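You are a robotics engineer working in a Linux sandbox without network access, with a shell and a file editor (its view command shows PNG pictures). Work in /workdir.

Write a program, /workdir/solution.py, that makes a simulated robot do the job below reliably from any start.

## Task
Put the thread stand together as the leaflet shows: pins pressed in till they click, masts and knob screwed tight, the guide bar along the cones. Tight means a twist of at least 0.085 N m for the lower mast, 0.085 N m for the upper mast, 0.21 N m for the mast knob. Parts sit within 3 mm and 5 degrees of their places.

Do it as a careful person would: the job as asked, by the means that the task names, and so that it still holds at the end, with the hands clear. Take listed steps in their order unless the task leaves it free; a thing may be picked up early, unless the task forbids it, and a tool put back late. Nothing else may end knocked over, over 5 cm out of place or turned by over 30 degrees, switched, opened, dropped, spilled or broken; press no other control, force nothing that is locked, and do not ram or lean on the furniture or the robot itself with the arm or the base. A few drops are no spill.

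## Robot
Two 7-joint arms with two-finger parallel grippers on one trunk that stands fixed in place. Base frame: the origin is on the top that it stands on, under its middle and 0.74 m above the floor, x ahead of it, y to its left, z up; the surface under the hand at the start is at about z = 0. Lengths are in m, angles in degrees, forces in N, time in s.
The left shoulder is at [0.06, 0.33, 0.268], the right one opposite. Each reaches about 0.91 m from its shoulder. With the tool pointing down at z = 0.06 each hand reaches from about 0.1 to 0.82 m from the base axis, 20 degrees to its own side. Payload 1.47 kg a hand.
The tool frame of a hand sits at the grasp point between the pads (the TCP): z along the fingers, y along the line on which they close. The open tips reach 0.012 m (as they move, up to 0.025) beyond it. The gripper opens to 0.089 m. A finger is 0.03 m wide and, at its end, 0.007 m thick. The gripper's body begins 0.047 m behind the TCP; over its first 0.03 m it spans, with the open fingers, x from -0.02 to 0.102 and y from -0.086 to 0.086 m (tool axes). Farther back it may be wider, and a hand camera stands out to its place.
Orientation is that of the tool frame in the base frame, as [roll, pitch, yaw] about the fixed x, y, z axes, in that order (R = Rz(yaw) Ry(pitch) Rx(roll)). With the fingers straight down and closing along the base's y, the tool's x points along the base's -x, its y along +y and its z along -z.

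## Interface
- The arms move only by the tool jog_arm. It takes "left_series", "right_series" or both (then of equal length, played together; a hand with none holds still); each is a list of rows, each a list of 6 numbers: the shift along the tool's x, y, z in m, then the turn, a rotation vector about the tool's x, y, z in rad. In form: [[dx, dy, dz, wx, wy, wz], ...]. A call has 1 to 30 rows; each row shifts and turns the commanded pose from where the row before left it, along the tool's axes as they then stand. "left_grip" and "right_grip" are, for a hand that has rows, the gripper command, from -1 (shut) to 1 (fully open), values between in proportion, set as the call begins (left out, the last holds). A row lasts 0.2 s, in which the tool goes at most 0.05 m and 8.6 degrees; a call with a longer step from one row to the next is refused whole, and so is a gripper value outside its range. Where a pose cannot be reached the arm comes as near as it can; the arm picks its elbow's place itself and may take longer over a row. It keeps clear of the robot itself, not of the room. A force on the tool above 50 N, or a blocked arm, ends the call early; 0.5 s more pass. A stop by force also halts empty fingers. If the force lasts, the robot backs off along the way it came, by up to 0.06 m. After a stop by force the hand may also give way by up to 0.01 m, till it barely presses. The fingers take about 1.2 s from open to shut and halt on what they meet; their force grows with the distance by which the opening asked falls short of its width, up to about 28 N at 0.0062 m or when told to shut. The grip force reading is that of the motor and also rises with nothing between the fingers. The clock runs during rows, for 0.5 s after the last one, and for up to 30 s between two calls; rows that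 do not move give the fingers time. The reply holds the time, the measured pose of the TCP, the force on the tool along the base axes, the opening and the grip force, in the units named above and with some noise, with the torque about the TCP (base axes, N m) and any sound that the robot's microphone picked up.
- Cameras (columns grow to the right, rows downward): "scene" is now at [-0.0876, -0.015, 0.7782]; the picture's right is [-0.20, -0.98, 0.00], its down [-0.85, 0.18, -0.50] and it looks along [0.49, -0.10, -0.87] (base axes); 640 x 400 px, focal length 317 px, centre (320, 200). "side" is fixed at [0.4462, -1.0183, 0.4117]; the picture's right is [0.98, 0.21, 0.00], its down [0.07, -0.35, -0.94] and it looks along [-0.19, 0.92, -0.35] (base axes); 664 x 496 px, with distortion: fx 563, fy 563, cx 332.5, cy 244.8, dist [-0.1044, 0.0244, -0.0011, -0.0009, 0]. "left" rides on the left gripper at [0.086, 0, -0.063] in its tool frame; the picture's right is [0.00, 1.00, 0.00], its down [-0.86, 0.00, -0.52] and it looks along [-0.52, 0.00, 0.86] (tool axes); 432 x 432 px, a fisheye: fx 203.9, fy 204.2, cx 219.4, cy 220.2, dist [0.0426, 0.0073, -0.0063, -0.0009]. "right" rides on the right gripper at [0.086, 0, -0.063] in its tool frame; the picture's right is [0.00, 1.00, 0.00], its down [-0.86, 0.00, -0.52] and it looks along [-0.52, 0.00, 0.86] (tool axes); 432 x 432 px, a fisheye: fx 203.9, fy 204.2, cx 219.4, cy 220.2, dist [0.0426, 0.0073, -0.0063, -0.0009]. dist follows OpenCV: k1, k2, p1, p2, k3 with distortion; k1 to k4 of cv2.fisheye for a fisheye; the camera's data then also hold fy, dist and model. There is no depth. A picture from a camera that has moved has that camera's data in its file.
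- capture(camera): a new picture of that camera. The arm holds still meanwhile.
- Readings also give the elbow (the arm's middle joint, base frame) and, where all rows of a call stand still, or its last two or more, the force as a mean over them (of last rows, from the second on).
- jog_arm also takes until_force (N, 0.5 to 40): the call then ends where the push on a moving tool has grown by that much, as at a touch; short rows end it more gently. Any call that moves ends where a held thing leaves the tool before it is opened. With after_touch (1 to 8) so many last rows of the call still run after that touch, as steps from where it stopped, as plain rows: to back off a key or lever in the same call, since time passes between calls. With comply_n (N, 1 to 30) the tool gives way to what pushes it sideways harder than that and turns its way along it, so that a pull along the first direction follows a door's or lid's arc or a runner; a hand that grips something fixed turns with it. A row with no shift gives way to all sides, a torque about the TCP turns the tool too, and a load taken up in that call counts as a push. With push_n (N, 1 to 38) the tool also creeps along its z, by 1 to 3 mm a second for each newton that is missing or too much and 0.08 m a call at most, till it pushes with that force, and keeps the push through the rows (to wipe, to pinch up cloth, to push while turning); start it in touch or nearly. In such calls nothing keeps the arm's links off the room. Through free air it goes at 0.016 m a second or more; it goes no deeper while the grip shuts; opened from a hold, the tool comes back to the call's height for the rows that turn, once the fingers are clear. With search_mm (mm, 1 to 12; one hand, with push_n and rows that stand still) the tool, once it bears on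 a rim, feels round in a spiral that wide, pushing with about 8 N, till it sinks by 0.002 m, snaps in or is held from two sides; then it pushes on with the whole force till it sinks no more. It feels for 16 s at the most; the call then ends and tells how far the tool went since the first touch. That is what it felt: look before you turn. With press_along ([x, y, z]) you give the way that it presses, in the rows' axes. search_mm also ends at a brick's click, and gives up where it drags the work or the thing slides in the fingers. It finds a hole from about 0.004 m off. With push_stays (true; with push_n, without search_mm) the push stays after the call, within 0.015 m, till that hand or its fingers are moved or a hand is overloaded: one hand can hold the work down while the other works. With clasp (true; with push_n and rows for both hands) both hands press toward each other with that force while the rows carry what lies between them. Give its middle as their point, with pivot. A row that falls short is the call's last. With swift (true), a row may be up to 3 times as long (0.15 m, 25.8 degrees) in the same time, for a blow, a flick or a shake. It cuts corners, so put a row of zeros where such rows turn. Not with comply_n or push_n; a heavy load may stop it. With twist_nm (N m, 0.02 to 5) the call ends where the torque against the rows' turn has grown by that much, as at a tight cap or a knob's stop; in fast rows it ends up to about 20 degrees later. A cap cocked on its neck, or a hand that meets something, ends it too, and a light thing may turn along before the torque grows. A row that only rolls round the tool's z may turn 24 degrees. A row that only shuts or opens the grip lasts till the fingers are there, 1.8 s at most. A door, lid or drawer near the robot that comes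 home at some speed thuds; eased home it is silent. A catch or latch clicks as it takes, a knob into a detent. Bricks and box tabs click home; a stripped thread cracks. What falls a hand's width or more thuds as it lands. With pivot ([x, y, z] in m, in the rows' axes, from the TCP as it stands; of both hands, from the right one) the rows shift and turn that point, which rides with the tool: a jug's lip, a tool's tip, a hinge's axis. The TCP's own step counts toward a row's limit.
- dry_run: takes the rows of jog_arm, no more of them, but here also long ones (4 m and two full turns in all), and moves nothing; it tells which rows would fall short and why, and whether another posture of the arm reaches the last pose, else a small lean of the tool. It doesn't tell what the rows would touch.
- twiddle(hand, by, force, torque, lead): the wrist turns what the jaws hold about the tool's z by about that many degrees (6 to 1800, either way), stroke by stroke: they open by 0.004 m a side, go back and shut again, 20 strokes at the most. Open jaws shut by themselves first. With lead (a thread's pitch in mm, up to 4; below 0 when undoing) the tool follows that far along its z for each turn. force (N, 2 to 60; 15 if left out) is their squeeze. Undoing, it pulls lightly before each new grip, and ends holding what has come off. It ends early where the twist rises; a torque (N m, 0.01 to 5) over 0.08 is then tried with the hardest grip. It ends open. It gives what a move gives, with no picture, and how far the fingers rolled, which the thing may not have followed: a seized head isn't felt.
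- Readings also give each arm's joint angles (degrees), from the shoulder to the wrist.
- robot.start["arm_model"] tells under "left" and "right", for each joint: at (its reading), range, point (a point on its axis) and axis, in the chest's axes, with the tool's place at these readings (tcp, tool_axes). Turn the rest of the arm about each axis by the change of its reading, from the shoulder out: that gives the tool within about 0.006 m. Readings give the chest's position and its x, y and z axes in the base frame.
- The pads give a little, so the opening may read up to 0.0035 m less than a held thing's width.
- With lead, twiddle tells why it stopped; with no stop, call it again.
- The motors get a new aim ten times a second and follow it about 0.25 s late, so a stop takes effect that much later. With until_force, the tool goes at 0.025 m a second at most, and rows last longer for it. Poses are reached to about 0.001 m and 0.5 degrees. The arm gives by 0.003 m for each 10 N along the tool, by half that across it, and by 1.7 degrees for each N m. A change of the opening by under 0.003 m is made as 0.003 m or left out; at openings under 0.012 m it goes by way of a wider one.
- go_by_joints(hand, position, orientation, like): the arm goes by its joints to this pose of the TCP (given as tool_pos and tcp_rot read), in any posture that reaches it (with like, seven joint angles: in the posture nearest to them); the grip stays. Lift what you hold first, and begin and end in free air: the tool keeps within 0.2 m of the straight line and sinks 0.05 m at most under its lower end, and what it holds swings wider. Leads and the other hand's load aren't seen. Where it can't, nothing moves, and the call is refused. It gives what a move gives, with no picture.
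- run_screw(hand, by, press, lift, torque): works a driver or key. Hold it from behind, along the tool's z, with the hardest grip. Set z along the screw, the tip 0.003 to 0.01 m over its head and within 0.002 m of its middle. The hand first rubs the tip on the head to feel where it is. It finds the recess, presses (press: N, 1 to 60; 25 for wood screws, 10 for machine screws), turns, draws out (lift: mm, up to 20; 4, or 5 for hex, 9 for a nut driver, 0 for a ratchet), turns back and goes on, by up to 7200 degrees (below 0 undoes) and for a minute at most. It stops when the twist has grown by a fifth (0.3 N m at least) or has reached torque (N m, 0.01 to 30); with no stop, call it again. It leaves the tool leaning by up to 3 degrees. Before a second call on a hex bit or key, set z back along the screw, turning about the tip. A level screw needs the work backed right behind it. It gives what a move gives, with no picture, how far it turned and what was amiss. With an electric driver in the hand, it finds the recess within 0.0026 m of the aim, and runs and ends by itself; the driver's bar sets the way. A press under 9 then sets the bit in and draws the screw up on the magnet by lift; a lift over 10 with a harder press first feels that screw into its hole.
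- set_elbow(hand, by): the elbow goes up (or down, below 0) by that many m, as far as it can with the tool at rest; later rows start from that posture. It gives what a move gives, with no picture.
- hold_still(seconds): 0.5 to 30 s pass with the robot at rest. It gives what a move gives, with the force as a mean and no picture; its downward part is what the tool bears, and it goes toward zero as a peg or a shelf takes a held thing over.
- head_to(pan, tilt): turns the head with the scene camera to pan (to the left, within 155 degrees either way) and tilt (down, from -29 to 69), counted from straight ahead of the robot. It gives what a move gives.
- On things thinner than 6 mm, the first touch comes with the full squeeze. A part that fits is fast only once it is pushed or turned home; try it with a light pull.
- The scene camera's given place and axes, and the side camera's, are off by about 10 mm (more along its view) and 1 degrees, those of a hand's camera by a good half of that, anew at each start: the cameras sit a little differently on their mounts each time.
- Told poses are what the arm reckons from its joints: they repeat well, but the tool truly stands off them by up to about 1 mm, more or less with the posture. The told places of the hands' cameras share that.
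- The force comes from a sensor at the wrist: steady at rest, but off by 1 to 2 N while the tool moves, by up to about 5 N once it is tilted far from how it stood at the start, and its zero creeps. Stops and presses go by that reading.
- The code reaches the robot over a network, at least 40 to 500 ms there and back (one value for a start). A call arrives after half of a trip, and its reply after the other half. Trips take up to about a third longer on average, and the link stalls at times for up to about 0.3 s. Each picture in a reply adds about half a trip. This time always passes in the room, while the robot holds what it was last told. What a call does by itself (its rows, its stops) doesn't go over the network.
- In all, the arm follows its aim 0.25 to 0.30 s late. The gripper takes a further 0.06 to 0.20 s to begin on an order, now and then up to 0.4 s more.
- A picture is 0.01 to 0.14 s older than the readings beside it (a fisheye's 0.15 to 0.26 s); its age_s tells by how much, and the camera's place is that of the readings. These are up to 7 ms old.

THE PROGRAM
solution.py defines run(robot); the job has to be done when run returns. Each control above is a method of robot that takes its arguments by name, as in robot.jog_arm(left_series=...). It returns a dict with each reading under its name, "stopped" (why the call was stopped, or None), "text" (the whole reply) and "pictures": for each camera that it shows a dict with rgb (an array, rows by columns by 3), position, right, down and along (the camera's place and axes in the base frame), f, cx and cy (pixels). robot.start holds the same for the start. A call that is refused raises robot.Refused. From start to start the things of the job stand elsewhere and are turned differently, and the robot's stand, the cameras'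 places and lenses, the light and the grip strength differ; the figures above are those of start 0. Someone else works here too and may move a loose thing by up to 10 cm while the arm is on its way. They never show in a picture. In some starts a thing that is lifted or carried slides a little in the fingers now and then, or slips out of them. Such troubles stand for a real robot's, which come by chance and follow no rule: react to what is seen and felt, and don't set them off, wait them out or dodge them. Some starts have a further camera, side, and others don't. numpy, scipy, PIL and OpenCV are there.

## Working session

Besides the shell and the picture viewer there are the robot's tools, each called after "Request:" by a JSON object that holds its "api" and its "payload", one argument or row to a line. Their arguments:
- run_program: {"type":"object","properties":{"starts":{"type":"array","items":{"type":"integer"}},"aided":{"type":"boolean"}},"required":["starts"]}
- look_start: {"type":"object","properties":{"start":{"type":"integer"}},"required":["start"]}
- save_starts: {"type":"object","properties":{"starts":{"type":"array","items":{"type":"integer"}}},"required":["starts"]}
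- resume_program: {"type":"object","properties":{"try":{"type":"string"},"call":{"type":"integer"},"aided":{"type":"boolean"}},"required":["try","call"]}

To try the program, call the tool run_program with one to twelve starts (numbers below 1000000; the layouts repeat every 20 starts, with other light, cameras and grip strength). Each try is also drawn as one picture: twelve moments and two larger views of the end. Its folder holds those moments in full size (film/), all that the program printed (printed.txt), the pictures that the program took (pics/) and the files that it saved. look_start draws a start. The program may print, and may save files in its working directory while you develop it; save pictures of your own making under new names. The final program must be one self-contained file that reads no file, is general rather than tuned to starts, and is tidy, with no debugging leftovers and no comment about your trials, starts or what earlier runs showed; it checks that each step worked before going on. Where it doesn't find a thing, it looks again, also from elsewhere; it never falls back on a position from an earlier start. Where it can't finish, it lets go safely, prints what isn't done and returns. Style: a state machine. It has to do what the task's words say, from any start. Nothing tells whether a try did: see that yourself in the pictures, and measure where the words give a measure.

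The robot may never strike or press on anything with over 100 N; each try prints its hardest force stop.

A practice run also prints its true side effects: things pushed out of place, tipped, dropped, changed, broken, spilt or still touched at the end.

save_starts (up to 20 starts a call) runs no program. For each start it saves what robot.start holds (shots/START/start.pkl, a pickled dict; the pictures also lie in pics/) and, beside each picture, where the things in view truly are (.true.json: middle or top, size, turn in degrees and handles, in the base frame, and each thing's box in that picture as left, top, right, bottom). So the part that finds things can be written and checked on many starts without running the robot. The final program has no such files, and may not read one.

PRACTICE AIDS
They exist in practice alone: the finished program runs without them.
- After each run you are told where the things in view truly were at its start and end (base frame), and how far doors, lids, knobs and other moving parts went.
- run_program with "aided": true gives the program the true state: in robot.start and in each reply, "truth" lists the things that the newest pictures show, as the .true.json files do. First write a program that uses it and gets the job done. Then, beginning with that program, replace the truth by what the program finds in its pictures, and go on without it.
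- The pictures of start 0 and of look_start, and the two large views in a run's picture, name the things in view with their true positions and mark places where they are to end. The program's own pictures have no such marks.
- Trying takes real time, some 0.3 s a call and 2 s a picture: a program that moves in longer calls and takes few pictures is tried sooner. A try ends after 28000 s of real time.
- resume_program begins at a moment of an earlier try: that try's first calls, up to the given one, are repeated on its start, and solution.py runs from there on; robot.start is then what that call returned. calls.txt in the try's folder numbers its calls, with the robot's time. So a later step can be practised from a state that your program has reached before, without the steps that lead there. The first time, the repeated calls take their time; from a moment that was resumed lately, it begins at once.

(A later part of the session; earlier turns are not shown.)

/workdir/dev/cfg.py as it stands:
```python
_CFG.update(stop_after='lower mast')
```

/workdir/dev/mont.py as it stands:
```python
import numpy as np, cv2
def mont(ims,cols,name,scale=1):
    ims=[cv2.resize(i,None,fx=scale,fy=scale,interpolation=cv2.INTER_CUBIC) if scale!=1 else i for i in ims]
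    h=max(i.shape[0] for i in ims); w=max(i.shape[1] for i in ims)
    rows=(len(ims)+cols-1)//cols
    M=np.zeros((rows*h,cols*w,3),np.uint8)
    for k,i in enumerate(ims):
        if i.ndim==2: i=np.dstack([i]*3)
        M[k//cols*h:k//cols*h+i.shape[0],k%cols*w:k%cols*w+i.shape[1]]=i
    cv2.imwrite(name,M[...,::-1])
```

```bash
cd /workdir && cat src/45_plan.py src/50_cell.py
```

```text
# ---------------------------------------------------------------- planning grasps

STAND = Kind("base", None, (BASE, Drum((20, 7), (33, 7), at=STUD), Drum((20, 44), (28, 44), at=RING)))
COLUMN = Kind("column", None, (Drum((0, 130), (20, 130)), Drum((20, 105), (300, 105))))
POST = Kind("head post", None, (Drum((0, 100), (700, 100)),))
EASEL = Kind("leaflet", None, (Box((-210, 210), (-120, 0), (0, 306)),))
UNSEEN = Kind("what has not been seen yet", None, (Box((-1000, 1000), (-1000, 1000), (0, 270)),))
RACK = Kind("pin rack", None, (Box((-35, 35), (-16, 16), (-10, 12)),))
RESTS = Kind("bar rests", None, (Box((-64, -52), (-21, 21), (-10, 0)), Box((52, 64), (-21, 21), (-10, 0))))
LEAFLET_GIVE = 0.006  # the leaflet slides away from a finger that grazes it


def clearance(points, obstacles, most=0.05):
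    """The least distance of the points from the obstacles, if under `most`."""
    least = most
    for thing in obstacles:
        near = points[np.sum((points - thing.centre) ** 2, axis=1) < (thing.kind.size + least) ** 2]
        if len(near):
            least = min(least, float(thing.distance(near).min()) + LEAFLET_GIVE * (thing.kind is EASEL))
    return least


@dataclass(eq=False)
class Step:
    """One step of the leaflet.  Heights are those of the part's foot over the table."""
    name: str
    kind: Kind
    place: np.ndarray  # in the base's frame
    meets: float  # where the part first meets what takes it
    rests: float  # where it rests once it is put on
    home: float  # where it ends, after pressing or screwing
    grips: tuple  # (x, z) in mm: points of the part for the middle of the pads
    torque: float = 0.0
    part: Thing = None
    done: bool = False

    @property
    def needs_force(self):
        return self.home < self.rests

    def seat(self, base, height):
        return base @ frame(flat(self.place) + Z * height)


def leaflet_steps():
    sides = ("left", "middle", "right")
    return ([Step(f"{side} pin", PIN, hole, 0.020, 0.018, 0.008, ((0, 37),)) for side, hole in zip(sides, HOLES)]
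            + [Step(f"{side} holder", HOLDER, hole, 0.093, 0.022, 0.022, ((0, 27), (0, 33))) for side, hole in zip(sides, HOLES)]
            + [Step("pincushion", CUSHION, RING, 0.028, 0.020, 0.020, ((0, 31), (0, 25))),
               Step("lower mast", LOWER_MAST, STUD, 0.033, 0.024, 0.020, ((0, 72), (0, 86)), torque=0.2)]
            + [Step(kind.name, kind, hole, 0.093, 0.026, 0.026, ((0, 58), (0, 72))) for kind, hole in zip(CONES, HOLES)]
            + [Step("upper mast", UPPER_MAST, STUD, 0.138, 0.125, 0.120, ((0, 58), (0, 70)), torque=0.2),
               Step("guide bar", BAR, STUD, 0.223, 0.205, 0.205, ((0, 11), (28, 11), (-28, 11), (86, 11), (-86, 11))),
               Step("knob", KNOB, STUD, 0.223, 0.219, 0.213, ((0, 21), (0, 12)), torque=0.27)])


@dataclass
class Grasp:
    """A way to hold a part."""
    pose: np.ndarray  # of the tool at the part
    hold: np.ndarray  # of the part in the tool frame
    width: float
    opening: float
    backoff: float  # along the tool, from where the finger tips are well clear of the part
    cost: float

    @property
    def lean(self):
        return between(self.hold[:3, 2], -Z)

    def before(self, pose):
        return pose @ frame(-Z * self.backoff)


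def grasp_at(part, rotation, point):
    """The deepest grasp with the tool turned so and its pads aimed at a point of the part, or None."""
    kind = part.kind
    aim = apply(part.pose, point)
    local = (apply(part.pose, kind.skin) - aim) @ rotation
    lane = local[np.abs(local[:, 0]) < 0.016]
    width = 2 * np.abs(lane[np.abs(lane[:, 2]) < 0.017, 1]).max()
    opening = min(OPEN, width + 0.018)
    floor = max(part.bottom, 0.0) - 0.009 * (kind is BAR and part.bottom > 0.014) + 0.0015
    pads = np.vstack([box.corners for size in (width, opening) for box in fingers(size)])
    position = aim - rotation[:, 2] * (tip_reach(width) - 0.018)
    sunk = floor - (position + pads @ rotation.T)[:, 2].min()
    pose = frame(position - rotation[:, 2] * max(0.0, sunk) / -rotation[2, 2], rotation)
    hold = inverse(pose) @ part.pose
    local = apply(hold, kind.skin)
    lane = local[np.abs(local[:, 0]) < 0.016]
    between_pads = lane[np.abs(lane[:, 2] - tip_reach(width) + 0.019) < 0.018]
    if not len(between_pads) or np.abs(between_pads[:, 1]).max() < 0.45 * width - 0.002:
        return None
    width = 2 * np.abs(between_pads[:, 1]).max()
    bearing_points = between_pads[np.abs(between_pads[:, 1]) > width / 2 - 0.0015]
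    bite = min(tip_reach(width) - bearing_points[:, 2].min(), 0.018)
    hand = gripper_points(width + 0.004)
    if part.distance(apply(pose, hand)).min() < 0.001 or apply(pose, hand[hand[:, 2] < -0.04])[:, 2].min() < 0.014:
        return None
    backoff = tip_reach(opening) - lane[:, 2].min() + 0.03
    return Grasp(pose, hold, width, opening, backoff, 1.5 * (1 - bite / 0.018) ** 2 + 30 * abs(point[0]))


def grasps(step, part, upright_only):
    """Ways to take the part, with the jaws closing across its axis and the tool leaning along it."""
    leans = (0,) if upright_only else (0, 20, -20, 35, -35, 50, -50, 62, -62, 90, -90)
    turns = range(0, 360, 15 if part.kind.round else 180)
    level = swing(part.pose[:3, 2], Z)
    spin = turn(Z, bearing(part.pose[:3, 2]) - bearing(level @ part.pose[:3, 0])) if part.tilt > 30 else np.eye(3)
    for lean, about, (rank, (x, z)) in itertools.product(leans, turns, enumerate(step.grips)):
        rotation = part.pose[:3, :3] @ spin @ turn(Z, about) @ turn(Y, lean) @ DOWN
        slant = between(rotation[:, 2], -Z)
        grasp = grasp_at(part, rotation, np.array([x, 0, z]) / 1000) if slant < 66 else None
        if grasp:
            grasp.cost += (slant / 45) ** 2 + (lean / 45) ** 2 + 0.3 * (lean != 0) + 0.1 * rank
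            grasp.cost += 3.0 * (step.needs_force and lean != 0) + 6 * abs(rotation[2, 1]) * (part.tilt > 30)
            yield grasp


def crowding(grasp, pose, obstacles, carried=None):
    """The cost of bringing the tool to a pose along its axis; infinite if it would touch something."""
    hand = gripper_points(grasp.opening)
    sweep = np.vstack([hand - Z * back for back in np.linspace(0, grasp.backoff, 4)])
    sweep = np.vstack([apply(pose, sweep), apply(shifted(pose, 0.04 * Z), hand), apply(shifted(pose, 0.08 * Z), hand)])
    room = clearance(sweep, obstacles, 0.014)
    low = apply(pose, hand[hand[:, 2] < -0.04])[:, 2].min() < 0.014
    return np.inf if room < 0.001 or low else 3.0 * (1 - room / 0.014) ** 2


def strain(arm, pose):
    """How awkward a pose is for an arm."""
    wrist = apply(pose, -0.25 * Z)
    near, far = gap(wrist, arm.foot), gap(pose[:3, 3], arm.foot)
    inward = max(0.0, (near - far) / 0.25) * ramp(near, 0.45, 0.7)
    return ((max(0.0, abs(arm.roll(pose)) - 70) / 55) ** 2 + (max(0.0, 0.24 - near) / 0.05) ** 2
            + (max(0.0, near - 0.45) / 0.2) ** 2 + (max(0.0, 0.2 - far) / 0.06) ** 2 + 3 * inward)
# ---------------------------------------------------------------- the table and the moves over it

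LIKELY = 0.55  # a thing that scores this much is taken to be there
CRUISE = 0.135  # over every loose part


class Table:
    """What is known to stand on the table, and the moves and looks that keep clear of it."""

    def __init__(self, robot):
        self.robot = robot
        readings = dict(robot.start)
        self.arms = [Arm(robot, name, readings) for name in ("right", "left")]
        self.out = list(self.arms)  # the arms that are not parked
        self.robot_parts = [Thing(COLUMN, frame(arm.foot)) for arm in self.arms] + [Thing(POST, frame(-0.03 * X))]
        self.base = np.eye(4)
        self.leaflet = Thing(UNSEEN, np.eye(4))
        self.fixtures, self.loose, self.fitted = [], [], []

    def obstacles(self, but=None):
        things = [self.leaflet] + self.robot_parts + self.fixtures + self.loose + self.fitted
        return [thing for thing in things if thing is not but]

    def way(self, arm, start, goal, points, but=None):
        """Waypoints for the tool, with these points riding on it, that pass over everything between."""
        near = step_between(start, goal)
        if np.linalg.norm(near[:3]) < 0.02 and np.linalg.norm(near[3:]) < 0.2:
            return [goal]
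        obstacles = [thing for thing in self.obstacles(but) if thing not in self.robot_parts]
        for floor in (CRUISE, 0.16, 0.2, 0.25, 0.3):
            up, over = (shifted(pose, Z * max(0.0, floor - apply(pose, points)[:, 2].min())) for pose in (start, goal))
            swept = np.vstack([apply(pose, points) for pose in arm.route([over], 0.02, 12, up)])
            if clearance(swept, obstacles, 0.015) >= 0.015 and swept[:, 2].min() > floor - 0.02:
                break
        return [up, over, goal]

    def free_way(self, arm, goal):
        return self.way(arm, arm.pose, goal, gripper_points(OPEN))

    def park(self, arm):
        for angle in (55, 35, 75):
            way = self.free_way(arm, arm.facing(arm.foot + 0.3 * heading(angle * arm.side) + 0.33 * Z, 0))
            if arm.reaches(way):
                break
        arm.move(*way)
        self.out.remove(arm)

    def make_room(self, arm):
        """Parks the other arm."""
        for other in [other for other in self.out if other is not arm]:
            self.park(other)
        self.out = [arm]

    def look_at(self, arm, point, roll):
        """A view from about this point, or None if the arm cannot get there."""
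        self.make_room(arm)
        outward = flat(point - arm.foot)
        for push, lift in itertools.product((0.0, 0.06), (0.0, 0.05, 0.12)):
            pose = arm.facing(point + unit(outward) * (max(0.0, 0.2 - gap(point, arm.foot)) + push) + lift * Z, roll)
            way = self.free_way(arm, pose)
            if clearance(apply(pose, gripper_points(OPEN)), self.obstacles()) > 0.02 and arm.reaches(way):
                arm.move(*way, opening=OPEN, rest=2)
                return arm.look()
        return None

    def look_round(self, arm, shots):
        """Views for (point, roll) pairs, taken in the order that is nearest for the wrist."""
        if abs(shots[-1][1] - arm.roll(arm.pose)) < abs(shots[0][1] - arm.roll(arm.pose)):
            shots = shots[::-1]
        return [view for view in (self.look_at(arm, *shot) for shot in shots) if view]

    def overview(self):
        """Finds the base and the leaflet, roughly, with the head camera."""
        for head in (None, (0, 62), (-25, 55), (25, 55), (0, 45)):
            if head:
                self.robot.head_to(pan=head[0], tilt=head[1])
            view = View(self.robot.capture(camera="scene")["pictures"]["scene"])
            base = spot_base(view)
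            if base is not None:
                view.correct(np.eye(4), colour_cast([view], base))
                leaflet = spot_leaflet(view, base)
                if leaflet:
                    self.base, self.leaflet = base, Thing(EASEL, leaflet.pose)
                    return
        raise Setback("the base and the leaflet are not in sight")

    def calibrate(self, arm):
        """Calibrates an arm's camera on the base; returns the views."""
        centre, views = flat(self.base[:3, 3]), []
        for rolls in ((-105, -35, 35, 105), (70, 0, -70)):
            views += self.look_round(arm, [(centre - 0.03 * heading(bearing(centre - arm.foot) + roll) + Z * z, roll)
                                           for roll, z in zip(rolls, itertools.cycle((0.22, 0.165)))])
            if len(views) < 3:
                continue
            base, mount, share = calibrate(views, self.base)
            if share > 0.65:
                arm.base, arm.mount, arm.tint = base, mount, colour_cast(views, base)
                for view in views:
                    view.correct(arm.mount, arm.tint)
                self.leaflet.pose = base @ inverse(self.base) @ self.leaflet.pose if not self.fixtures else self.leaflet.pose
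                self.base, self.fixtures = base, [Thing(STAND, base)]
                return views
        raise Setback(f"the {arm.name} camera does not make out the base")

    def place_leaflet(self, views):
        sheet = refine(Thing(LEAFLET, self.leaflet.pose), views, [0.015, 0.015, 0, 0, 0, 3], reaches=(12, 8, 5, 2, 2))
        if sheet.score > 0.4:
            self.leaflet = Thing(EASEL, sheet.pose)

    def could_be(self, thing):
        """Whether there is room for a thing where it seems to be."""
        sideways, ahead, _ = apply(inverse(self.leaflet.pose), flat(thing.centre))
        if abs(sideways) < 0.21 and ahead < 0:
            return False
        core = thing.centre + (apply(thing.pose, thing.kind.corners[::5]) - thing.centre) * 0.4
        others = self.robot_parts + self.fitted + self.loose
        return all(np.mean(other.distance(core) < 0.002) < 0.3 for other in others
                   if gap(other.centre, thing.centre) < other.kind.size + thing.kind.size)

    def spot(self, kind, views, centre, reach, tilts):
        """Likely things of a kind round a spot that are not known yet, the best first."""
        found = search(kind, views, centre, reach, np.mean(kind.levels[-2:]), tilts, self.could_be)
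        if self.fitted and gap(centre, self.base[:3, 3]) < reach + 0.1:
            found += search(kind, views, self.base[:3, 3], 0.15, BASE_TOP, tilts, self.could_be)
        return [thing for thing in distinct(found, 0.025) if thing.score > LIKELY]

    def survey(self):
        """Calibrates both cameras and notes what lies on either side of the base."""
        for arm in self.arms[::-1]:
            self.park(arm)
        self.overview()
        views = []
        for arm, spots in zip(self.arms, (((-0.24, -0.03), (-0.38, -0.1)), ((0.24, -0.05), (0.34, 0.05)))):
            views += self.calibrate(arm)
            self.place_leaflet(views)
            near, far = (apply(self.base, (*spot, 0.2)) for spot in spots)
            views += self.look_round(arm, [(near, roll) for roll in (-100, 0, 100)])
            views += self.look_round(arm, [(far + 0.04 * Z, roll) for roll in (-60, 60)])
        self.place_leaflet(views)
        for kind, count, side in ((HOLDER, 3, 1), (CUSHION, 1, 1), *((cone, 1, -1) for cone in CONES), (BAR, 1, -1),
                                  (UPPER_MAST, 1, -1), (KNOB, 1, -1), (PIN, 3, 1), (LOWER_MAST, 1, -1)):
            centre = apply(self.base, (0.3 * side, -0.03, 0))
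            nearest = sorted(views, key=lambda view: gap(view.eye, centre))[:7]
            tilts = kind.tilts[:1 if kind.colour in (steel, brass) else None]
            self.loose += self.spot(kind, nearest, centre, 0.3, tilts)[:count]
        for thing in self.loose:
            if thing.kind is PIN:
                self.fixtures.append(Thing(RACK, frame(thing.pose[:3, 3], self.base[:3, :3])))
            if thing.kind is BAR:
                self.fixtures.append(Thing(RESTS, thing.pose))

    def arm_for(self, point):
        """The arm that is best placed to look at a point."""
        return min(self.arms, key=lambda arm: abs(gap(point, arm.foot) - 0.33) - 0.15 * (arm in self.out))

    def study(self, kind, point, height=0.165):
        """Looks at a spot from three sides; returns the likeliest new thing of the kind there, or None."""
        arm = self.arm_for(point)
        views = self.look_round(arm, [(flat(point) + Z * height, roll) for roll in (-100, 0, 100)])
        found = self.spot(kind, views, point, height * 0.9, kind.tilts) if len(views) > 1 else []
        return found[0] if found else None

    def hunt(self, kind, point):
        """Looks for a thing at a point first, then all over the table."""
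        spots = [apply(self.base, (x, y, 0)) for x in (-0.5, -0.25, 0.0, 0.25, 0.5) for y in (-0.15, 0.1)]
        for spot, height in [(point, 0.165)] + [(spot, 0.26) for spot in sorted(spots, key=lambda p: gap(p, point))]:
            thing = self.study(kind, spot, height)
            if thing and (height > 0.2 or gap(thing.centre, spot) > 0.06):
                thing = self.study(kind, thing.centre)
            if thing:
                return thing
        return None
```

```bash
cd /workdir && cat src/60_job.py dev/spy.py dev/load.py
```

```text
# ---------------------------------------------------------------- the job

class State(Enum):
    SURVEY = auto()  # calibrate the cameras and note where things are
    NEXT = auto()  # take up the leaflet's next step
    FIND = auto()  # have a part for it in sight
    PLAN = auto()  # choose an arm and a grasp
    PICK = auto()
    CARRY = auto()
    FIT = auto()  # put the part on or in
    FASTEN = auto()  # press or screw it home
    CHECK = auto()  # let go and look
    RECOVER = auto()  # after a setback
    REVIEW = auto()  # look over the finished stand
    STOP = auto()


class Job:
    TRIES = 6  # setbacks allowed in one step
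    HOVER = 0.04  # a carried part waits this far over what takes it, in case it has slid

    def __init__(self, robot):
        self.robot, self.table, self.steps = robot, Table(robot), leaflet_steps()
        self.step = self.arm = self.grasp = self.place = self.trouble = None
        self.part = None  # the thing that the step is about
        self.last_seen = None  # where to look for it first
        self.holding = False
        self.setbacks = 0

    def run(self):
        state = State.SURVEY
        while state is not State.STOP:
            try:
                state = getattr(self, state.name.lower())()
            except (Setback, self.robot.Refused) as trouble:
                self.trouble, self.setbacks = trouble, self.setbacks + 1
                hopeless = self.step is None or self.setbacks > self.TRIES + 2
                state = State.STOP if hopeless else State.RECOVER
        self.finish()

    # -- the held part

    def held(self):
        return Thing(self.step.kind, self.arm.pose @ self.grasp.hold)

    def foot_height(self):
        return self.held().pose[2, 3]

    def over_seat(self, height):
        """The tool pose that has the held part upright over its seat, its foot at this height."""
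        seat, part = self.step.seat(self.arm.base, height), (self.place @ self.grasp.hold)[:3, :3]
        rotation = swing(part[:, 2], Z) @ part
        if not self.step.kind.round:
            rotation = turn(Z, wrap(2 * (bearing(seat[:3, 0]) - bearing(rotation[:, 0]))) / 2) @ rotation
        return frame(seat[:3, 3], rotation) @ inverse(self.grasp.hold)

    def load(self, grasp):
        """The points of the gripper and of a part in it, also as it hangs after a slide."""
        part = apply(grasp.hold, self.step.kind.skin[::7])
        return np.vstack([gripper_points(grasp.width), part, part + 0.02 * Z])

    def still_held(self):
        if self.arm.opening < 0.6 * self.grasp.width:
            raise Setback("the part is not in the hand")

    def look_in_hand(self):
        """Corrects the grasp by what the hand camera shows of the held part."""
        view, tool, expected = self.arm.look(), self.arm.pose, self.held()
        slides = [way * length for way in (tool[:3, 2], -Z)[:1 + (self.grasp.lean > 5)]
                  for length in np.arange(-0.004, 0.04, 0.002)]
        guesses = [rate(Thing(expected.kind, shifted(expected.pose, slide)), [view]) for slide in slides]
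        best = max(guesses, key=lambda thing: thing.score - 3 * np.linalg.norm(thing.centre - expected.centre))
        seen = refine(best, [view], [0.0015, 0.0003, 0.003, 0.2, 1.5, 0.2], tool[:3, :3], (3, 2, 2))
        if seen.score > 0.4:
            self.grasp.hold = inverse(tool) @ seen.pose

    def on_seat(self, thing):
        """Whether a thing stands in its place, though perhaps not home."""
        seat = self.step.seat(self.table.base, self.step.rests)
        return gap(thing.pose[:3, 3], seat[:3, 3]) < 0.004 and thing.tilt < 8 and thing.pose[2, 3] < seat[2, 3] + 0.003

    # -- the states

    def survey(self):
        self.table.survey()
        return State.NEXT

    def next(self):
        self.step = next((step for step in self.steps if not step.done), None)
        if self.step is None:
            return State.REVIEW
        self.setbacks = 0
        seat = self.step.seat(self.table.base, 0.0)[:3, 3]
        known = [thing for thing in self.table.loose if thing.kind is self.step.kind]
        self.part = min(known, key=lambda thing: gap(thing.centre, seat) - thing.score, default=None)
        self.last_seen = self.part.centre if self.part else seat
        if self.part and self.part.tilt < 25 and self.part.kind is not KNOB:
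            return State.PLAN
        return State.FIND

    def find(self):
        self.table.loose = [thing for thing in self.table.loose if thing is not self.part]
        self.part = self.table.hunt(self.step.kind, self.last_seen)
        if self.part is None:
            self.trouble = f"no {self.step.kind.name} is to be seen"
            return State.STOP
        self.table.loose.append(self.part)
        self.last_seen = self.part.centre
        return State.PLAN

    def placings(self, arm, grasp, obstacles):
        """(cost, tool pose) for putting the part on its seat with this grasp, the best first."""
        if self.on_seat(self.part):
            return [(0.0, grasp.pose)]
        seat = self.step.seat(arm.base, self.step.rests)
        poses = [seat @ frame(rotation=turn(Z, yaw)) @ inverse(grasp.hold)
                 for yaw in range(0, 360, 15 if self.step.kind.round else 180)]
        options = [(crowding(grasp, pose, obstacles) + strain(arm, pose)
                    + abs(arm.roll(pose) - arm.roll(grasp.pose)) / 400, pose) for pose in poses]
        return sorted((option for option in options if option[0] < np.inf), key=lambda option: option[0])

    def plan(self):
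        table, part = self.table, self.part
        obstacles = table.obstacles(but=part)
        options = [(grasp.cost + strain(arm, grasp.pose) + 1.5 * (arm not in table.out), arm, grasp)
                   for grasp in grasps(self.step, part, self.on_seat(part)) for arm in table.arms]
        queue, refused, count = [], [], itertools.count()
        for cost, arm, grasp in options:
            heapq.heappush(queue, (cost, next(count), "crowding", arm, grasp, None))
        while queue and len(refused) < 40:
            cost, _, stage, arm, grasp, place = heapq.heappop(queue)
            if stage == "crowding":
                cost += crowding(grasp, grasp.pose, obstacles)
                if cost < np.inf:
                    heapq.heappush(queue, (cost, next(count), "placing", arm, grasp, None))
            elif stage == "placing":
                for more, place in self.placings(arm, grasp, obstacles)[:6:2]:
                    heapq.heappush(queue, (cost + more, next(count), "reach", arm, grasp, place))
            elif not any(arm is other and alike(pose, old) for other, old in refused for pose in (grasp.pose, place)):
                table.make_room(arm)
                there = table.free_way(arm, grasp.before(grasp.pose)) + [grasp.pose]
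                onward = table.way(arm, grasp.pose, shifted(place, 0.06 * Z), self.load(grasp), part) + [place]
                if arm.reaches(there + onward):
                    self.arm, self.grasp, self.place = arm, grasp, place
                    return State.PICK
                refused.append((arm, place if arm.reaches(there) else grasp.pose))
        raise Setback(f"there is no way to take the {part.kind.name}")

    def pick(self):
        table, arm, grasp = self.table, self.arm, self.grasp
        arm.move(*table.free_way(arm, grasp.before(grasp.pose)), opening=grasp.opening, rest=2)
        view = arm.look()
        slide = [0.004, 0.004, 0, 0, 0, 3.0 * (self.part.tilt > 30 or not self.part.kind.round)]
        seen = refine(self.part, [view], slide, reaches=(5, 3, 2))
        if seen.score < LIKELY - 0.1 or gap(seen.centre, self.part.centre) > 0.006:
            raise Setback("the part is not where it was")
        seen = refine(settle(self.part, self.part.views + (view,)), [view], np.divide(slide, 3), reaches=(3, 2))
        shift = swing(self.part.pose[:3, 2], seen.pose[:3, 2]) if seen.kind.round else seen.pose[:3, :3] @ self.part.pose[:3, :3].T
        pose = frame(seen.centre, shift @ self.part.pose[:3, :3]) @ frame(-seen.kind.middle)
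        grasp.pose = pose @ inverse(grasp.hold)
        arm.move(grasp.pose @ frame(Z * (0.022 - grasp.backoff)))
        if arm.feel(grasp.pose, 6.0) > 0.006:
            raise Setback("something is in the fingers' way")
        grasp.hold = inverse(arm.pose) @ pose
        arm.grip(0.0)
        self.holding = True
        if abs(arm.opening - grasp.width) > 0.005:
            raise Setback("the fingers closed on something else")
        if self.on_seat(self.part):
            return State.FASTEN
        arm.move(shifted(arm.pose, 0.02 * Z))
        return State.CARRY

    def carry(self):
        goal = self.over_seat(self.step.meets + self.HOVER)
        self.arm.move(*self.table.way(self.arm, self.arm.pose, goal, self.load(self.grasp), self.part), rest=2)
        self.still_held()
        self.look_in_hand()
        return State.FIT

    def fit(self):
        arm, step = self.arm, self.step
        entered = max(step.meets - 0.008, step.rests - 0.002)
        arm.move(self.over_seat(step.meets + 0.008))
        if step.kind is PIN:
            arm.feel(self.over_seat(step.meets - 0.003), 2.0)
            return State.FASTEN
        arm.feel(self.over_seat(entered), 3.0)
        if self.foot_height() > max(entered, step.rests) + 0.0018:
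            arm.seek(5, 9)
        if self.foot_height() > step.rests + 0.001:
            arm.feel(self.over_seat(step.rests - 0.003), 6.0)
        self.still_held()
        if self.foot_height() > step.rests + 0.003:
            raise Setback("the part does not go on")
        return State.FASTEN if step.needs_force and self.grasp.lean < 10 else State.CHECK

    def fasten(self):
        arm, step = self.arm, self.step
        if step.kind is PIN:
            reply = arm.seek(5, 38)
            if "snap" not in str(reply.get("heard")):
                raise Setback("the pin did not click")
            return State.CHECK
        rolled = 0.0
        while rolled < 360 * (step.rests - step.home) / 0.001 + 1500:
            reply = self.robot.twiddle(hand=arm.name, by=1800, force=25, torque=step.torque, lead=1)
            arm.readings.update(reply)
            self.holding = False
            if "twist" in str(reply["stopped"]):
                return State.CHECK
            rolled += 1000
        raise Setback("the thread does not tighten")

    def let_go(self):
        self.arm.grip(self.grasp.opening)
        self.holding = False
        self.arm.move(self.grasp.before(self.arm.pose), rest=2)

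    def check(self):
        table, arm, step = self.table, self.arm, self.step
        self.let_go()
        fastened = not step.needs_force or self.grasp.lean < 10
        home = Thing(step.kind, step.seat(arm.base, step.home if fastened else step.rests))
        seen = refine(home, [arm.look()], [0.001, 0.001, 0.004, 1, 1, 3 * (not step.kind.round)], reaches=(5, 3, 2))
        self.last_seen = home.centre
        if seen.score < LIKELY - 0.1 or np.linalg.norm(seen.centre - home.centre) > 0.003:
            raise Setback("the part is not in its place")
        table.loose.remove(self.part)
        if not fastened:
            self.part = Thing(step.kind, home.pose, seen.score, seen.views)
            table.loose.append(self.part)
            return State.PLAN
        step.done, step.part = True, home
        table.fitted.append(home)
        return State.NEXT

    def recover(self):
        arm = self.arm
        if self.holding and arm.opening > 0.6 * self.grasp.width:
            arm.move(shifted(arm.pose, 0.03 * Z))
            if self.setbacks % 3 and self.setbacks <= self.TRIES:
                return State.CARRY
            arm.move(*self.table.way(arm, arm.pose, shifted(self.grasp.pose, 0.04 * Z), self.load(self.grasp), self.part))
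            arm.feel(shifted(self.grasp.pose, -0.003 * Z), 3.0)
            self.let_go()
        elif self.holding:
            self.holding, self.last_seen = False, arm.pose[:3, 3]
        elif arm and arm.pose[2, 3] < 0.3:
            arm.move(arm.pose @ frame(-0.04 * Z))
        return State.FIND if self.setbacks <= self.TRIES else State.STOP

    def review(self):
        return State.STOP

    def finish(self):
        """Takes the hands away and tells what is left to do."""
        try:
            for arm in list(self.table.out):
                self.table.park(arm)
        except (Setback, self.robot.Refused):
            pass
        left = [step.name for step in self.steps if not step.done]
        print(f"Not done: {', '.join(left)} ({self.trouble})" if left else "The thread stand is together.")


def alike(a, b):
    """Whether two tool poses are much the same."""
    step = step_between(a, b)
    return np.linalg.norm(step[:3]) < 0.04 and np.linalg.norm(step[3:]) < 0.33


def run(robot):
    Job(robot).run()
import pickle as _pk, time as _tm, traceback as _tb
_run = run
_CFG = dict(stop_after=None, survey_only=False)
try: exec(open('/workdir/dev/cfg.py').read())
except FileNotFoundError: pass
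def run(robot):
    log = open('log.txt', 'w'); rec = dict(pics=[], states=[]); t0 = _tm.time(); S = dict(clock=0., truth=robot.start.get('truth'), state='')
    def P(*a): print('%6.1f' % S['clock'], *a, file=log, flush=True)
    mm = lambda v: np.round(np.asarray(v, float) * 1000, 1).tolist()
    names = {'pin': 'cone pin', 'holder': 'cone holder', 'pincushion': 'stand pincushion', 'knob': 'mast knob'}
    def versus(th):
        nm = names.get(th.kind.name, 'quilting thread cone' if 'cone' in th.kind.name else th.kind.name)
        c = [t for t in (S['truth'] or []) if t['name'] == nm]
        s = '%s %.2f at %s tilt %.0f' % (th.kind.name, th.score, mm(th.centre), th.tilt)
        if c:
            t = min(c, key=lambda t: np.linalg.norm(th.centre - t['centre'])); s += ' ERR %s truetilt %s' % (mm(th.centre - t['centre']), t['tilt'])
        return s
    class Proxy:
        start = robot.start; Refused = robot.Refused
        def __getattr__(s, name):
            def call(**k):
                try: r = getattr(robot, name)(**k)
                except robot.Refused as e: P('   REFUSED', name, str(e)[:200]); raise
                S['clock'] = r.get('clock') or S['clock']; S['n'] = S.get('n', 0) + (name != 'dry_run')
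                if name == 'capture':
                    S['truth'] = r.get('truth') or S['truth']; p = dict(r['pictures'][k['camera']]); arm = [a for a in job.table.arms if a.name == k['camera']]
                    p.update(cam=k['camera'], truth=r.get('truth'), state=S['state'], step=job.step and job.step.name, clock=S['clock'])
                    if arm: p.update(tool=arm[0].pose, opening=arm[0].opening, hold=job.grasp and job.grasp.hold.copy(), part=job.part and job.part.pose.copy())
                    rec['pics'].append(p); P('   pic', len(rec['pics']) - 1, k['camera'], 'call', S['n'])
                elif name == 'dry_run':
                    if 'fall short' in r['text']: P('   dry:', r['text'][:150].replace('hand would fall short', '').replace('\n', ' '))
                else:
                    h = k.get('hand') or ('left' if 'left_series' in k else 'right'); o = {a: (b if not isinstance(b, list) else len(b)) for a, b in k.items() if a != 'hand'}
                    x = {a[:30]: str(b)[:60] for a, b in r.items() if not (a.startswith(('left', 'right', 'chest', 'head')) or a in ('text', 'clock', 'truth', 'pictures')) and b is not None}
                    if name != 'head_to' and (x or len(o) > 1): P('   ', name[:3], h[0], ' '.join('%s=%s' % (a.split('_')[-1], round(b, 2)) for a, b in o.items()), '->', mm(r[h + '_tool_pos']), 'F', r[h + '_force'], 'w', r[h + '_grip_width'], 'q7', r[h + '_joint angles'][6], x or '', ('foot %.1f' % (1000 * (frame(r[h + '_tool_pos'], Rotation.from_euler('xyz', r[h + '_tcp_rot'], True).as_matrix()) @ job.grasp.hold)[2, 3])) if job.holding else '')
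                return r
            return call
    job = Job(Proxy())
    def hook(name):
        f = getattr(job, name)
        def g():
            S['state'] = name; t = _tm.process_time()
            P(name.upper(), job.step.name if job.step else '', 'call', S.get('n', 0))
            try: r = f()
            except Setback as e: P('  SETBACK', e); S.setdefault('sb', []).append('%s/%s: %s' % (job.step and job.step.name, name, str(e)[:40])); raise
            if name == 'survey':
                for a in job.table.arms: P('  base', a.name, mm(a.base[:2, 3]), round(bearing(a.base[:3, 0]), 2), 'mount', mm(a.mount[:3, 3]))
                S['truth'] = list({(t['name'], tuple(t['centre'])): t for p in rec['pics'] for t in p['truth'] or []}.values())
                for th in job.table.loose: P('  ', versus(th))
                if _CFG['survey_only']: return State.STOP
            if name == 'find' and job.part: P('  found', versus(job.part))
            if name == 'plan': P('  plan %s lean %.0f slant %.0f roll %.0f->%.0f w %.1f cost %.2f cpu %.1f' % (job.arm.name, job.grasp.lean, between(job.grasp.pose[:3, 2], -Z), job.arm.roll(job.grasp.pose), job.arm.roll(job.place), job.grasp.width * 1000, job.grasp.cost, _tm.process_time() - t))
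            if name == 'next' and job.step and job.step.name == _CFG['stop_after']: return State.STOP
            return r
        setattr(job, name, g)
    for st in State:
        if st is not State.STOP: hook(st.name.lower())
    _refine = globals()['refine']
    def spy_refine(th, views, *a, **k):
        r = _refine(th, views, *a, **k)
        import sys
        if sys._getframe(1).f_code.co_name in ('pick', 'look_in_hand', 'check', 'review', 'sight', 'inspect'): P('   fit:', versus(r), 'moved', mm(r.centre - th.centre))
        return r
    globals()['refine'] = spy_refine
    try:
        if 'script' in _CFG: _CFG['script'](job, P)
        else: job.run()
    except Exception: P(_tb.format_exc()); print(_tb.format_exc()[-400:])
    finally:
        rec['cal'] = {a.name: (a.base, a.mount, a.tint) for a in job.table.arms}; rec['leaflet'] = job.table.leaflet.pose
        _pk.dump(rec, open('rec.pkl', 'wb')); print('sim %.0f real %.0f cpu %.0f' % (S['clock'], _tm.time() - t0, _tm.process_time()), S.get('sb', ''))
import glob,pickle,sys,json,time
sys.path.insert(0,'/workdir/dev')
from mont import mont
for _f in sorted(glob.glob('/workdir/src/*.py')): exec(compile(open(_f).read(),_f,'exec'))
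np.set_printoptions(precision=2,suppress=True,linewidth=200)
def truths(n):
    T={}
    for f in glob.glob(f'/workdir/shots/{n%20}/pics/*.true.json'):
        d=json.load(open(f)); d=d if isinstance(d,list) else d.get('things',d.get('truth',[]))
        for t in d: T[(t['name'],tuple(t['centre']))]=t
    return list(T.values())
def dots(im,px,col,scale):
    for q in px:
        if np.all(np.abs(q)<5000): cv2.circle(im,tuple(((q+.5)*scale-.5).round().astype(int).tolist()),1,col,-1)
def big(v,scale): return cv2.resize(np.clip(v.rgb,0,255).astype(np.uint8),None,fx=scale,fy=scale,interpolation=cv2.INTER_CUBIC)
def draw(im,v,th,scale,col=(255,0,0)):
    p,t,c=outline(th,v); dots(im,v.project(apply(th.pose,p)),col,scale)
    for h in facing_spots(th,v): dots(im,v.project(apply(th.pose,h[1])),(0,255,255),scale)
def crop(v,th,n=240,col=(255,0,0),grow=1.35):
    c=th.centre; look=unit(c-v.eye); side=unit(np.cross(look,Z)); up=np.cross(side,look); half=th.kind.size*grow
    g=np.linspace(-half,half,n); G=c+g[None,:,None]*side-g[:,None,None]*up; px=v.project(G)
    im=np.clip(sample(v.rgb,px)*(0.6+0.4*sample(v.clear,px))[...,None],0,255).astype(np.uint8)
    def put(P,col):
        d=apply(th.pose,P)-v.eye; d=d/(d@look)[:,None]*np.linalg.norm(c-v.eye)
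        dots(im,np.c_[d@side+half,half-d@up]/(2*half)*(n-1),col,1)
    put(outline(th,v)[0],col)
    for h in facing_spots(th,v): put(h[1],(0,255,255))
    return im
NAMES={'cone pin':[PIN],'cone holder':[HOLDER],'stand pincushion':[CUSHION],'lower mast':[LOWER_MAST],'upper mast':[UPPER_MAST],'quilting thread cone':list(CONES),'guide bar':[BAR],'mast knob':[KNOB]}
def survey_views(st,C):
    P=pickle.load(open(f'/workdir/runs/012_start{st}/pics.pkl','rb')); V=[]
    for p in P[:16]:
        v=View(p,*C[st,p['cam']][1:]); v.clear[340:]=0; v.clear[250:,:150]=0; v.clear[250:,285:]=0; V.append(v)
    return V,P
```

Request:
{"api": "run_program", "payload": {
  "starts": [3,5,10,13],
  "aided": true
}}

```text
start 3: the program ran to its end; ended at 497 s after 265 calls; force stops 0; side effects: none; picture: runs/013_start3/film.png
truly, at the start (base frame, m): thread stand base middle [0.284, -0.106, 0.017], turned -96.0 degrees; cone holder middle [0.181, 0.331, 0.018], turned -97.0 degrees; quilting thread cone middle [0.451, -0.453, 0.05], turned -7.0 degrees; cone holder middle [0.275, 0.167, 0.026], turned -96.0 degrees; quilting thread cone middle [0.434, -0.592, 0.022], turned -135.0 degrees; cone holder middle [0.347, 0.18, 0.026], turned 57.0 degrees; quilting thread cone middle [0.378, -0.38, 0.058], turned -130.0 degrees; stand pincushion middle [0.315, 0.09, 0.027], turned 0.0 degrees; guide bar middle [0.203, -0.389, 0.022], turned -96.0 degrees; cone pin middle [0.41, 0.219, 0.053], turned -96.0 degrees; cone pin middle [0.404, 0.154, 0.053], turned -96.0 degrees; cone pin middle [0.398, 0.089, 0.053], turned -96.0 degrees; lower mast middle [0.281, -0.311, 0.067], turned -96.0 degrees; upper mast middle [0.265, -0.48, 0.06], turned -96.0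 degrees; mast knob middle [0.262, -0.373, 0.019], turned 25.0 degrees; pin board middle [0.334, 0.161, 0.011], turned -96.0 degrees
truly, at the end (base frame, m): thread stand base middle [0.284, -0.106, 0.017], turned -96.0 degrees; cone holder middle [0.181, 0.331, 0.018], turned -97.0 degrees; quilting thread cone middle [0.451, -0.453, 0.05], turned -7.0 degrees; cone holder middle [0.274, 0.167, 0.026], turned -96.0 degrees; quilting thread cone middle [0.434, -0.592, 0.022], turned -135.0 degrees; cone holder middle [0.347, 0.18, 0.026], turned 57.0 degrees; quilting thread cone middle [0.378, -0.38, 0.058], turned -130.0 degrees; stand pincushion middle [0.314, 0.091, 0.027], turned 0.0 degrees; guide bar middle [0.203, -0.389, 0.022], turned -96.0 degrees; cone pin middle [0.41, 0.219, 0.053], turned -96.0 degrees; cone pin middle [0.404, 0.154, 0.053], turned -96.0 degrees; cone pin middle [0.255, -0.061, 0.026], turned 172.0 degrees; lower mast middle [0.281, -0.311, 0.067], turned -96.0 degrees; upper mast middle [0.265, -0.48, 0.06], turned -96.0 degrees; mast knob middle [0.262, -0.373, 0.019], turned 25.0 degrees; cone board middle [0.291, -0.398, 0.011], turned -96.0 degrees
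Not done: left pin, middle pin, right pin, left holder, middle holder, right holder, pincushion, lower mast, red cone, yellow cone, blue cone, upper mast, guide bar, knob (there is no way to take the pin)
sim 497 real 871 cpu 122 ['left pin/carry: stopped in row 13 (left hand): the held ', 'left pin/find: the right arm fell short', 'left pin/pick: the fingers closed on something else', 'left pin/plan: there is no way to take the pin', 'left pin/plan: there is no way to take the pin', 'left pin/plan: there is no way to take the pin', 'left pin/plan: there is no way to take the pin']

start 5: the program ran to its end; ended at 197 s after 110 calls; force stops 0; side effects: stand pin2 is still touched; picture: runs/013_start5/film.png
truly, at the start (base frame, m): thread stand base middle [0.293, -0.127, 0.017], turned -87.0 degrees; cone holder middle [0.094, 0.215, 0.018], turned -134.0 degrees; quilting thread cone middle [0.404, -0.418, 0.058], turned -114.0 degrees; cone holder middle [0.242, 0.14, 0.026], turned -87.0 degrees; quilting thread cone middle [0.541, -0.577, 0.022], turned 46.0 degrees; cone holder middle [0.397, 0.03, 0.024], turned -84.0 degrees; quilting thread cone middle [0.506, -0.404, 0.05], turned -123.0 degrees; stand pincushion middle [0.29, 0.212, 0.027], turned -175.0 degrees; guide bar middle [0.257, -0.42, 0.022], turned -87.0 degrees; cone pin middle [0.368, 0.213, 0.053], turned -87.0 degrees; cone pin middle [0.371, 0.148, 0.053], turned -87.0 degrees; cone pin middle [0.375, 0.083, 0.053], turned -87.0 degrees; lower mast middle [0.322, -0.331, 0.067], turned -87.0 degrees; upper mast middle [0.332, -0.501, 0.06], turned -87.0 degrees; mast knob middle [0.302, -0.428, 0.019], turned -169.0 degrees; thread stand leaflet middle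 [0.594, -0.105, 0.133], turned -89.0 degrees
truly, at the end (base frame, m): thread stand base middle [0.293, -0.127, 0.017], turned -87.0 degrees; cone holder middle [0.094, 0.215, 0.018], turned -134.0 degrees; quilting thread cone middle [0.404, -0.418, 0.058], turned -114.0 degrees; cone holder middle [0.241, 0.141, 0.026], turned -87.0 degrees; quilting thread cone middle [0.541, -0.577, 0.022], turned 46.0 degrees; cone holder middle [0.397, 0.031, 0.024], turned -84.0 degrees; quilting thread cone middle [0.506, -0.404, 0.05], turned -123.0 degrees; stand pincushion middle [0.289, 0.213, 0.027], turned -175.0 degrees; guide bar middle [0.257, -0.42, 0.022], turned -87.0 degrees; cone pin middle [0.367, 0.214, 0.053], turned -87.0 degrees; cone pin middle [0.371, 0.149, 0.053], turned -87.0 degrees; cone pin middle [0.233, 0.576, 0.329], turned 26.0 degrees; lower mast middle [0.322, -0.331, 0.067], turned -87.0 degrees; upper mast middle [0.332, -0.501, 0.06], turned -87.0 degrees; mast knob middle [0.302, -0.428, 0.019], turned -169.0 degrees; cone board middle [0.344, -0.415, 0.011], turned -87.0 degrees
Not done: left pin, middle pin, right pin, left holder, middle holder, right holder, pincushion, lower mast, red cone, yellow cone, blue cone, upper mast, guide bar, knob (stopped in row 12 (left hand): the force on the tool changed by as much as was asked; the commanded pose now lies on the row's line, as far along as the tool got)
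sim 196 real 404 cpu 43 ['left pin/fit: stopped in row 5 (left hand): the force ', 'left pin/fit: stopped in row 6 (left hand): the force ', 'left pin/fit: stopped in row 6 (left hand): the force ', 'left pin/recover: stopped in row 12 (left hand): the force', 'left pin/fit: stopped in row 6 (left hand): the force ', 'left pin/fit: stopped in row 6 (left hand): the force ', 'left pin/recover: stopped in row 12 (left hand): the force', 'left pin/recover: stopped in row 8 (left hand): the force ', 'left pin/recover: stopped in row 12 (left hand): the force']

start 10: the program ran to its end; ended at 219 s after 111 calls; force stops 0; side effects: stand pin2 is still touched; picture: runs/013_start10/film.png
truly, at the start (base frame, m): thread stand base middle [0.272, -0.011, 0.017], turned -88.0 degrees; cone holder middle [0.131, 0.418, 0.018], turned 10.0 degrees; quilting thread cone middle [0.405, -0.192, 0.058], turned 126.0 degrees; cone holder middle [0.304, 0.306, 0.026], turned 104.0 degrees; quilting thread cone middle [0.389, -0.42, 0.058], turned -115.0 degrees; cone holder middle [0.219, 0.183, 0.026], turned -88.0 degrees; quilting thread cone middle [0.478, -0.281, 0.05], turned -94.0 degrees; stand pincushion middle [0.294, 0.209, 0.027], turned 23.0 degrees; guide bar middle [0.227, -0.302, 0.022], turned -88.0 degrees; cone pin middle [0.357, 0.327, 0.053], turned -88.0 degrees; cone pin middle [0.359, 0.262, 0.053], turned -88.0 degrees; cone pin middle [0.361, 0.197, 0.053], turned -88.0 degrees; lower mast middle [0.295, -0.215, 0.067], turned -88.0 degrees; upper mast middle [0.3, -0.385, 0.06], turned -88.0 degrees; mast knob middle [0.275, -0.344, 0.019], turned -174.0 degrees; thread stand leaflet middle [0.523, 0.118, 0.133],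 turned -88.0 degrees
truly, at the end (base frame, m): thread stand base middle [0.272, -0.011, 0.017], turned -88.0 degrees; cone holder middle [0.131, 0.418, 0.018], turned 10.0 degrees; quilting thread cone middle [0.405, -0.192, 0.058], turned 126.0 degrees; cone holder middle [0.303, 0.306, 0.026], turned 104.0 degrees; quilting thread cone middle [0.389, -0.42, 0.058], turned -115.0 degrees; cone holder middle [0.218, 0.183, 0.026], turned -88.0 degrees; quilting thread cone middle [0.478, -0.281, 0.05], turned -94.0 degrees; stand pincushion middle [0.294, 0.209, 0.027], turned 23.0 degrees; guide bar middle [0.227, -0.302, 0.022], turned -88.0 degrees; cone pin middle [0.357, 0.327, 0.053], turned -89.0 degrees; cone pin middle [0.358, 0.262, 0.053], turned -89.0 degrees; cone pin middle [0.233, 0.577, 0.329], turned -3.0 degrees; lower mast middle [0.295, -0.215, 0.067], turned -88.0 degrees; upper mast middle [0.3, -0.385, 0.06], turned -88.0 degrees; mast knob middle [0.275, -0.344, 0.019], turned -174.0 degrees; cone board middle [0.315, -0.299, 0.011], turned -88.0 degrees
Not done: left pin, middle pin, right pin, left holder, middle holder, right holder, pincushion, lower mast, red cone, yellow cone, blue cone, upper mast, guide bar, knob (stopped in row 8 (left hand): the force on the tool changed by as much as was asked; the commanded pose now lies on the row's line, as far along as the tool got)
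sim 219 real 447 cpu 43 ['left pin/fit: stopped in row 6 (left hand): the force ', 'left pin/fit: stopped in row 6 (left hand): the force ', 'left pin/fit: stopped in row 6 (left hand): the force ', 'left pin/recover: stopped in row 12 (left hand): the force', 'left pin/fit: stopped in row 6 (left hand): the force ', 'left pin/fit: stopped in row 6 (left hand): the force ', 'left pin/recover: stopped in row 12 (left hand): the force', 'left pin/recover: stopped in row 8 (left hand): the force ', 'left pin/recover: stopped in row 8 (left hand): the force ']

start 13: the program ran to its end; ended at 197 s after 115 calls; force stops 0; side effects: stand pin2 is still touched; picture: runs/013_start13/film.png
truly, at the start (base frame, m): thread stand base middle [0.266, -0.101, 0.017], turned -89.0 degrees; cone holder middle [0.168, 0.33, 0.018], turned -56.0 degrees; quilting thread cone middle [0.511, -0.421, 0.022], turned -100.0 degrees; cone holder middle [0.226, 0.169, 0.026], turned -89.0 degrees; quilting thread cone middle [0.491, -0.525, 0.022], turned -125.0 degrees; cone holder middle [0.215, 0.093, 0.026], turned -89.0 degrees; quilting thread cone middle [0.4, -0.275, 0.058], turned 88.0 degrees; stand pincushion middle [0.304, 0.097, 0.027], turned 84.0 degrees; guide bar middle [0.218, -0.392, 0.022], turned -89.0 degrees; cone pin middle [0.355, 0.236, 0.053], turned -89.0 degrees; cone pin middle [0.356, 0.171, 0.053], turned -89.0 degrees; cone pin middle [0.357, 0.106, 0.053], turned -89.0 degrees; lower mast middle [0.286, -0.305, 0.067], turned -89.0 degrees; upper mast middle [0.289, -0.475, 0.06], turned -89.0 degrees; mast knob middle [0.224, -0.555, 0.011], turned 165.0 degrees; thread stand leaflet middle [0.575, -0.1, 0.133],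 turned -95.0 degrees
truly, at the end (base frame, m): thread stand base middle [0.266, -0.101, 0.017], turned -89.0 degrees; cone holder middle [0.168, 0.33, 0.018], turned -56.0 degrees; quilting thread cone middle [0.511, -0.421, 0.022], turned -100.0 degrees; cone holder middle [0.227, 0.168, 0.026], turned -89.0 degrees; quilting thread cone middle [0.491, -0.525, 0.022], turned -125.0 degrees; cone holder middle [0.216, 0.093, 0.026], turned -89.0 degrees; quilting thread cone middle [0.4, -0.275, 0.058], turned 88.0 degrees; stand pincushion middle [0.305, 0.096, 0.027], turned 84.0 degrees; guide bar middle [0.218, -0.392, 0.022], turned -89.0 degrees; cone pin middle [0.356, 0.235, 0.053], turned -89.0 degrees; cone pin middle [0.357, 0.17, 0.053], turned -89.0 degrees; cone pin middle [0.233, 0.577, 0.329], turned -6.0 degrees; lower mast middle [0.286, -0.305, 0.067], turned -89.0 degrees; upper mast middle [0.289, -0.475, 0.06], turned -89.0 degrees; mast knob middle [0.224, -0.555, 0.011], turned 165.0 degrees; cone board middle [0.306, -0.39, 0.011], turned -89.0 degrees
Not done: left pin, middle pin, right pin, left holder, middle holder, right holder, pincushion, lower mast, red cone, yellow cone, blue cone, upper mast, guide bar, knob (stopped in row 8 (left hand): the force on the tool changed by as much as was asked; the commanded pose now lies on the row's line, as far along as the tool got)
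sim 197 real 412 cpu 46 ['left pin/fit: stopped in row 6 (left hand): the force ', 'left pin/fit: stopped in row 6 (left hand): the force ', 'left pin/fit: stopped in row 6 (left hand): the force ', 'left pin/recover: stopped in row 8 (left hand): the force ', 'left pin/fit: stopped in row 6 (left hand): the force ', 'left pin/fit: stopped in row 6 (left hand): the force ', 'left pin/recover: stopped in row 13 (left hand): the force', 'left pin/recover: stopped in row 12 (left hand): the force', 'left pin/recover: stopped in row 8 (left hand): the force ']
```

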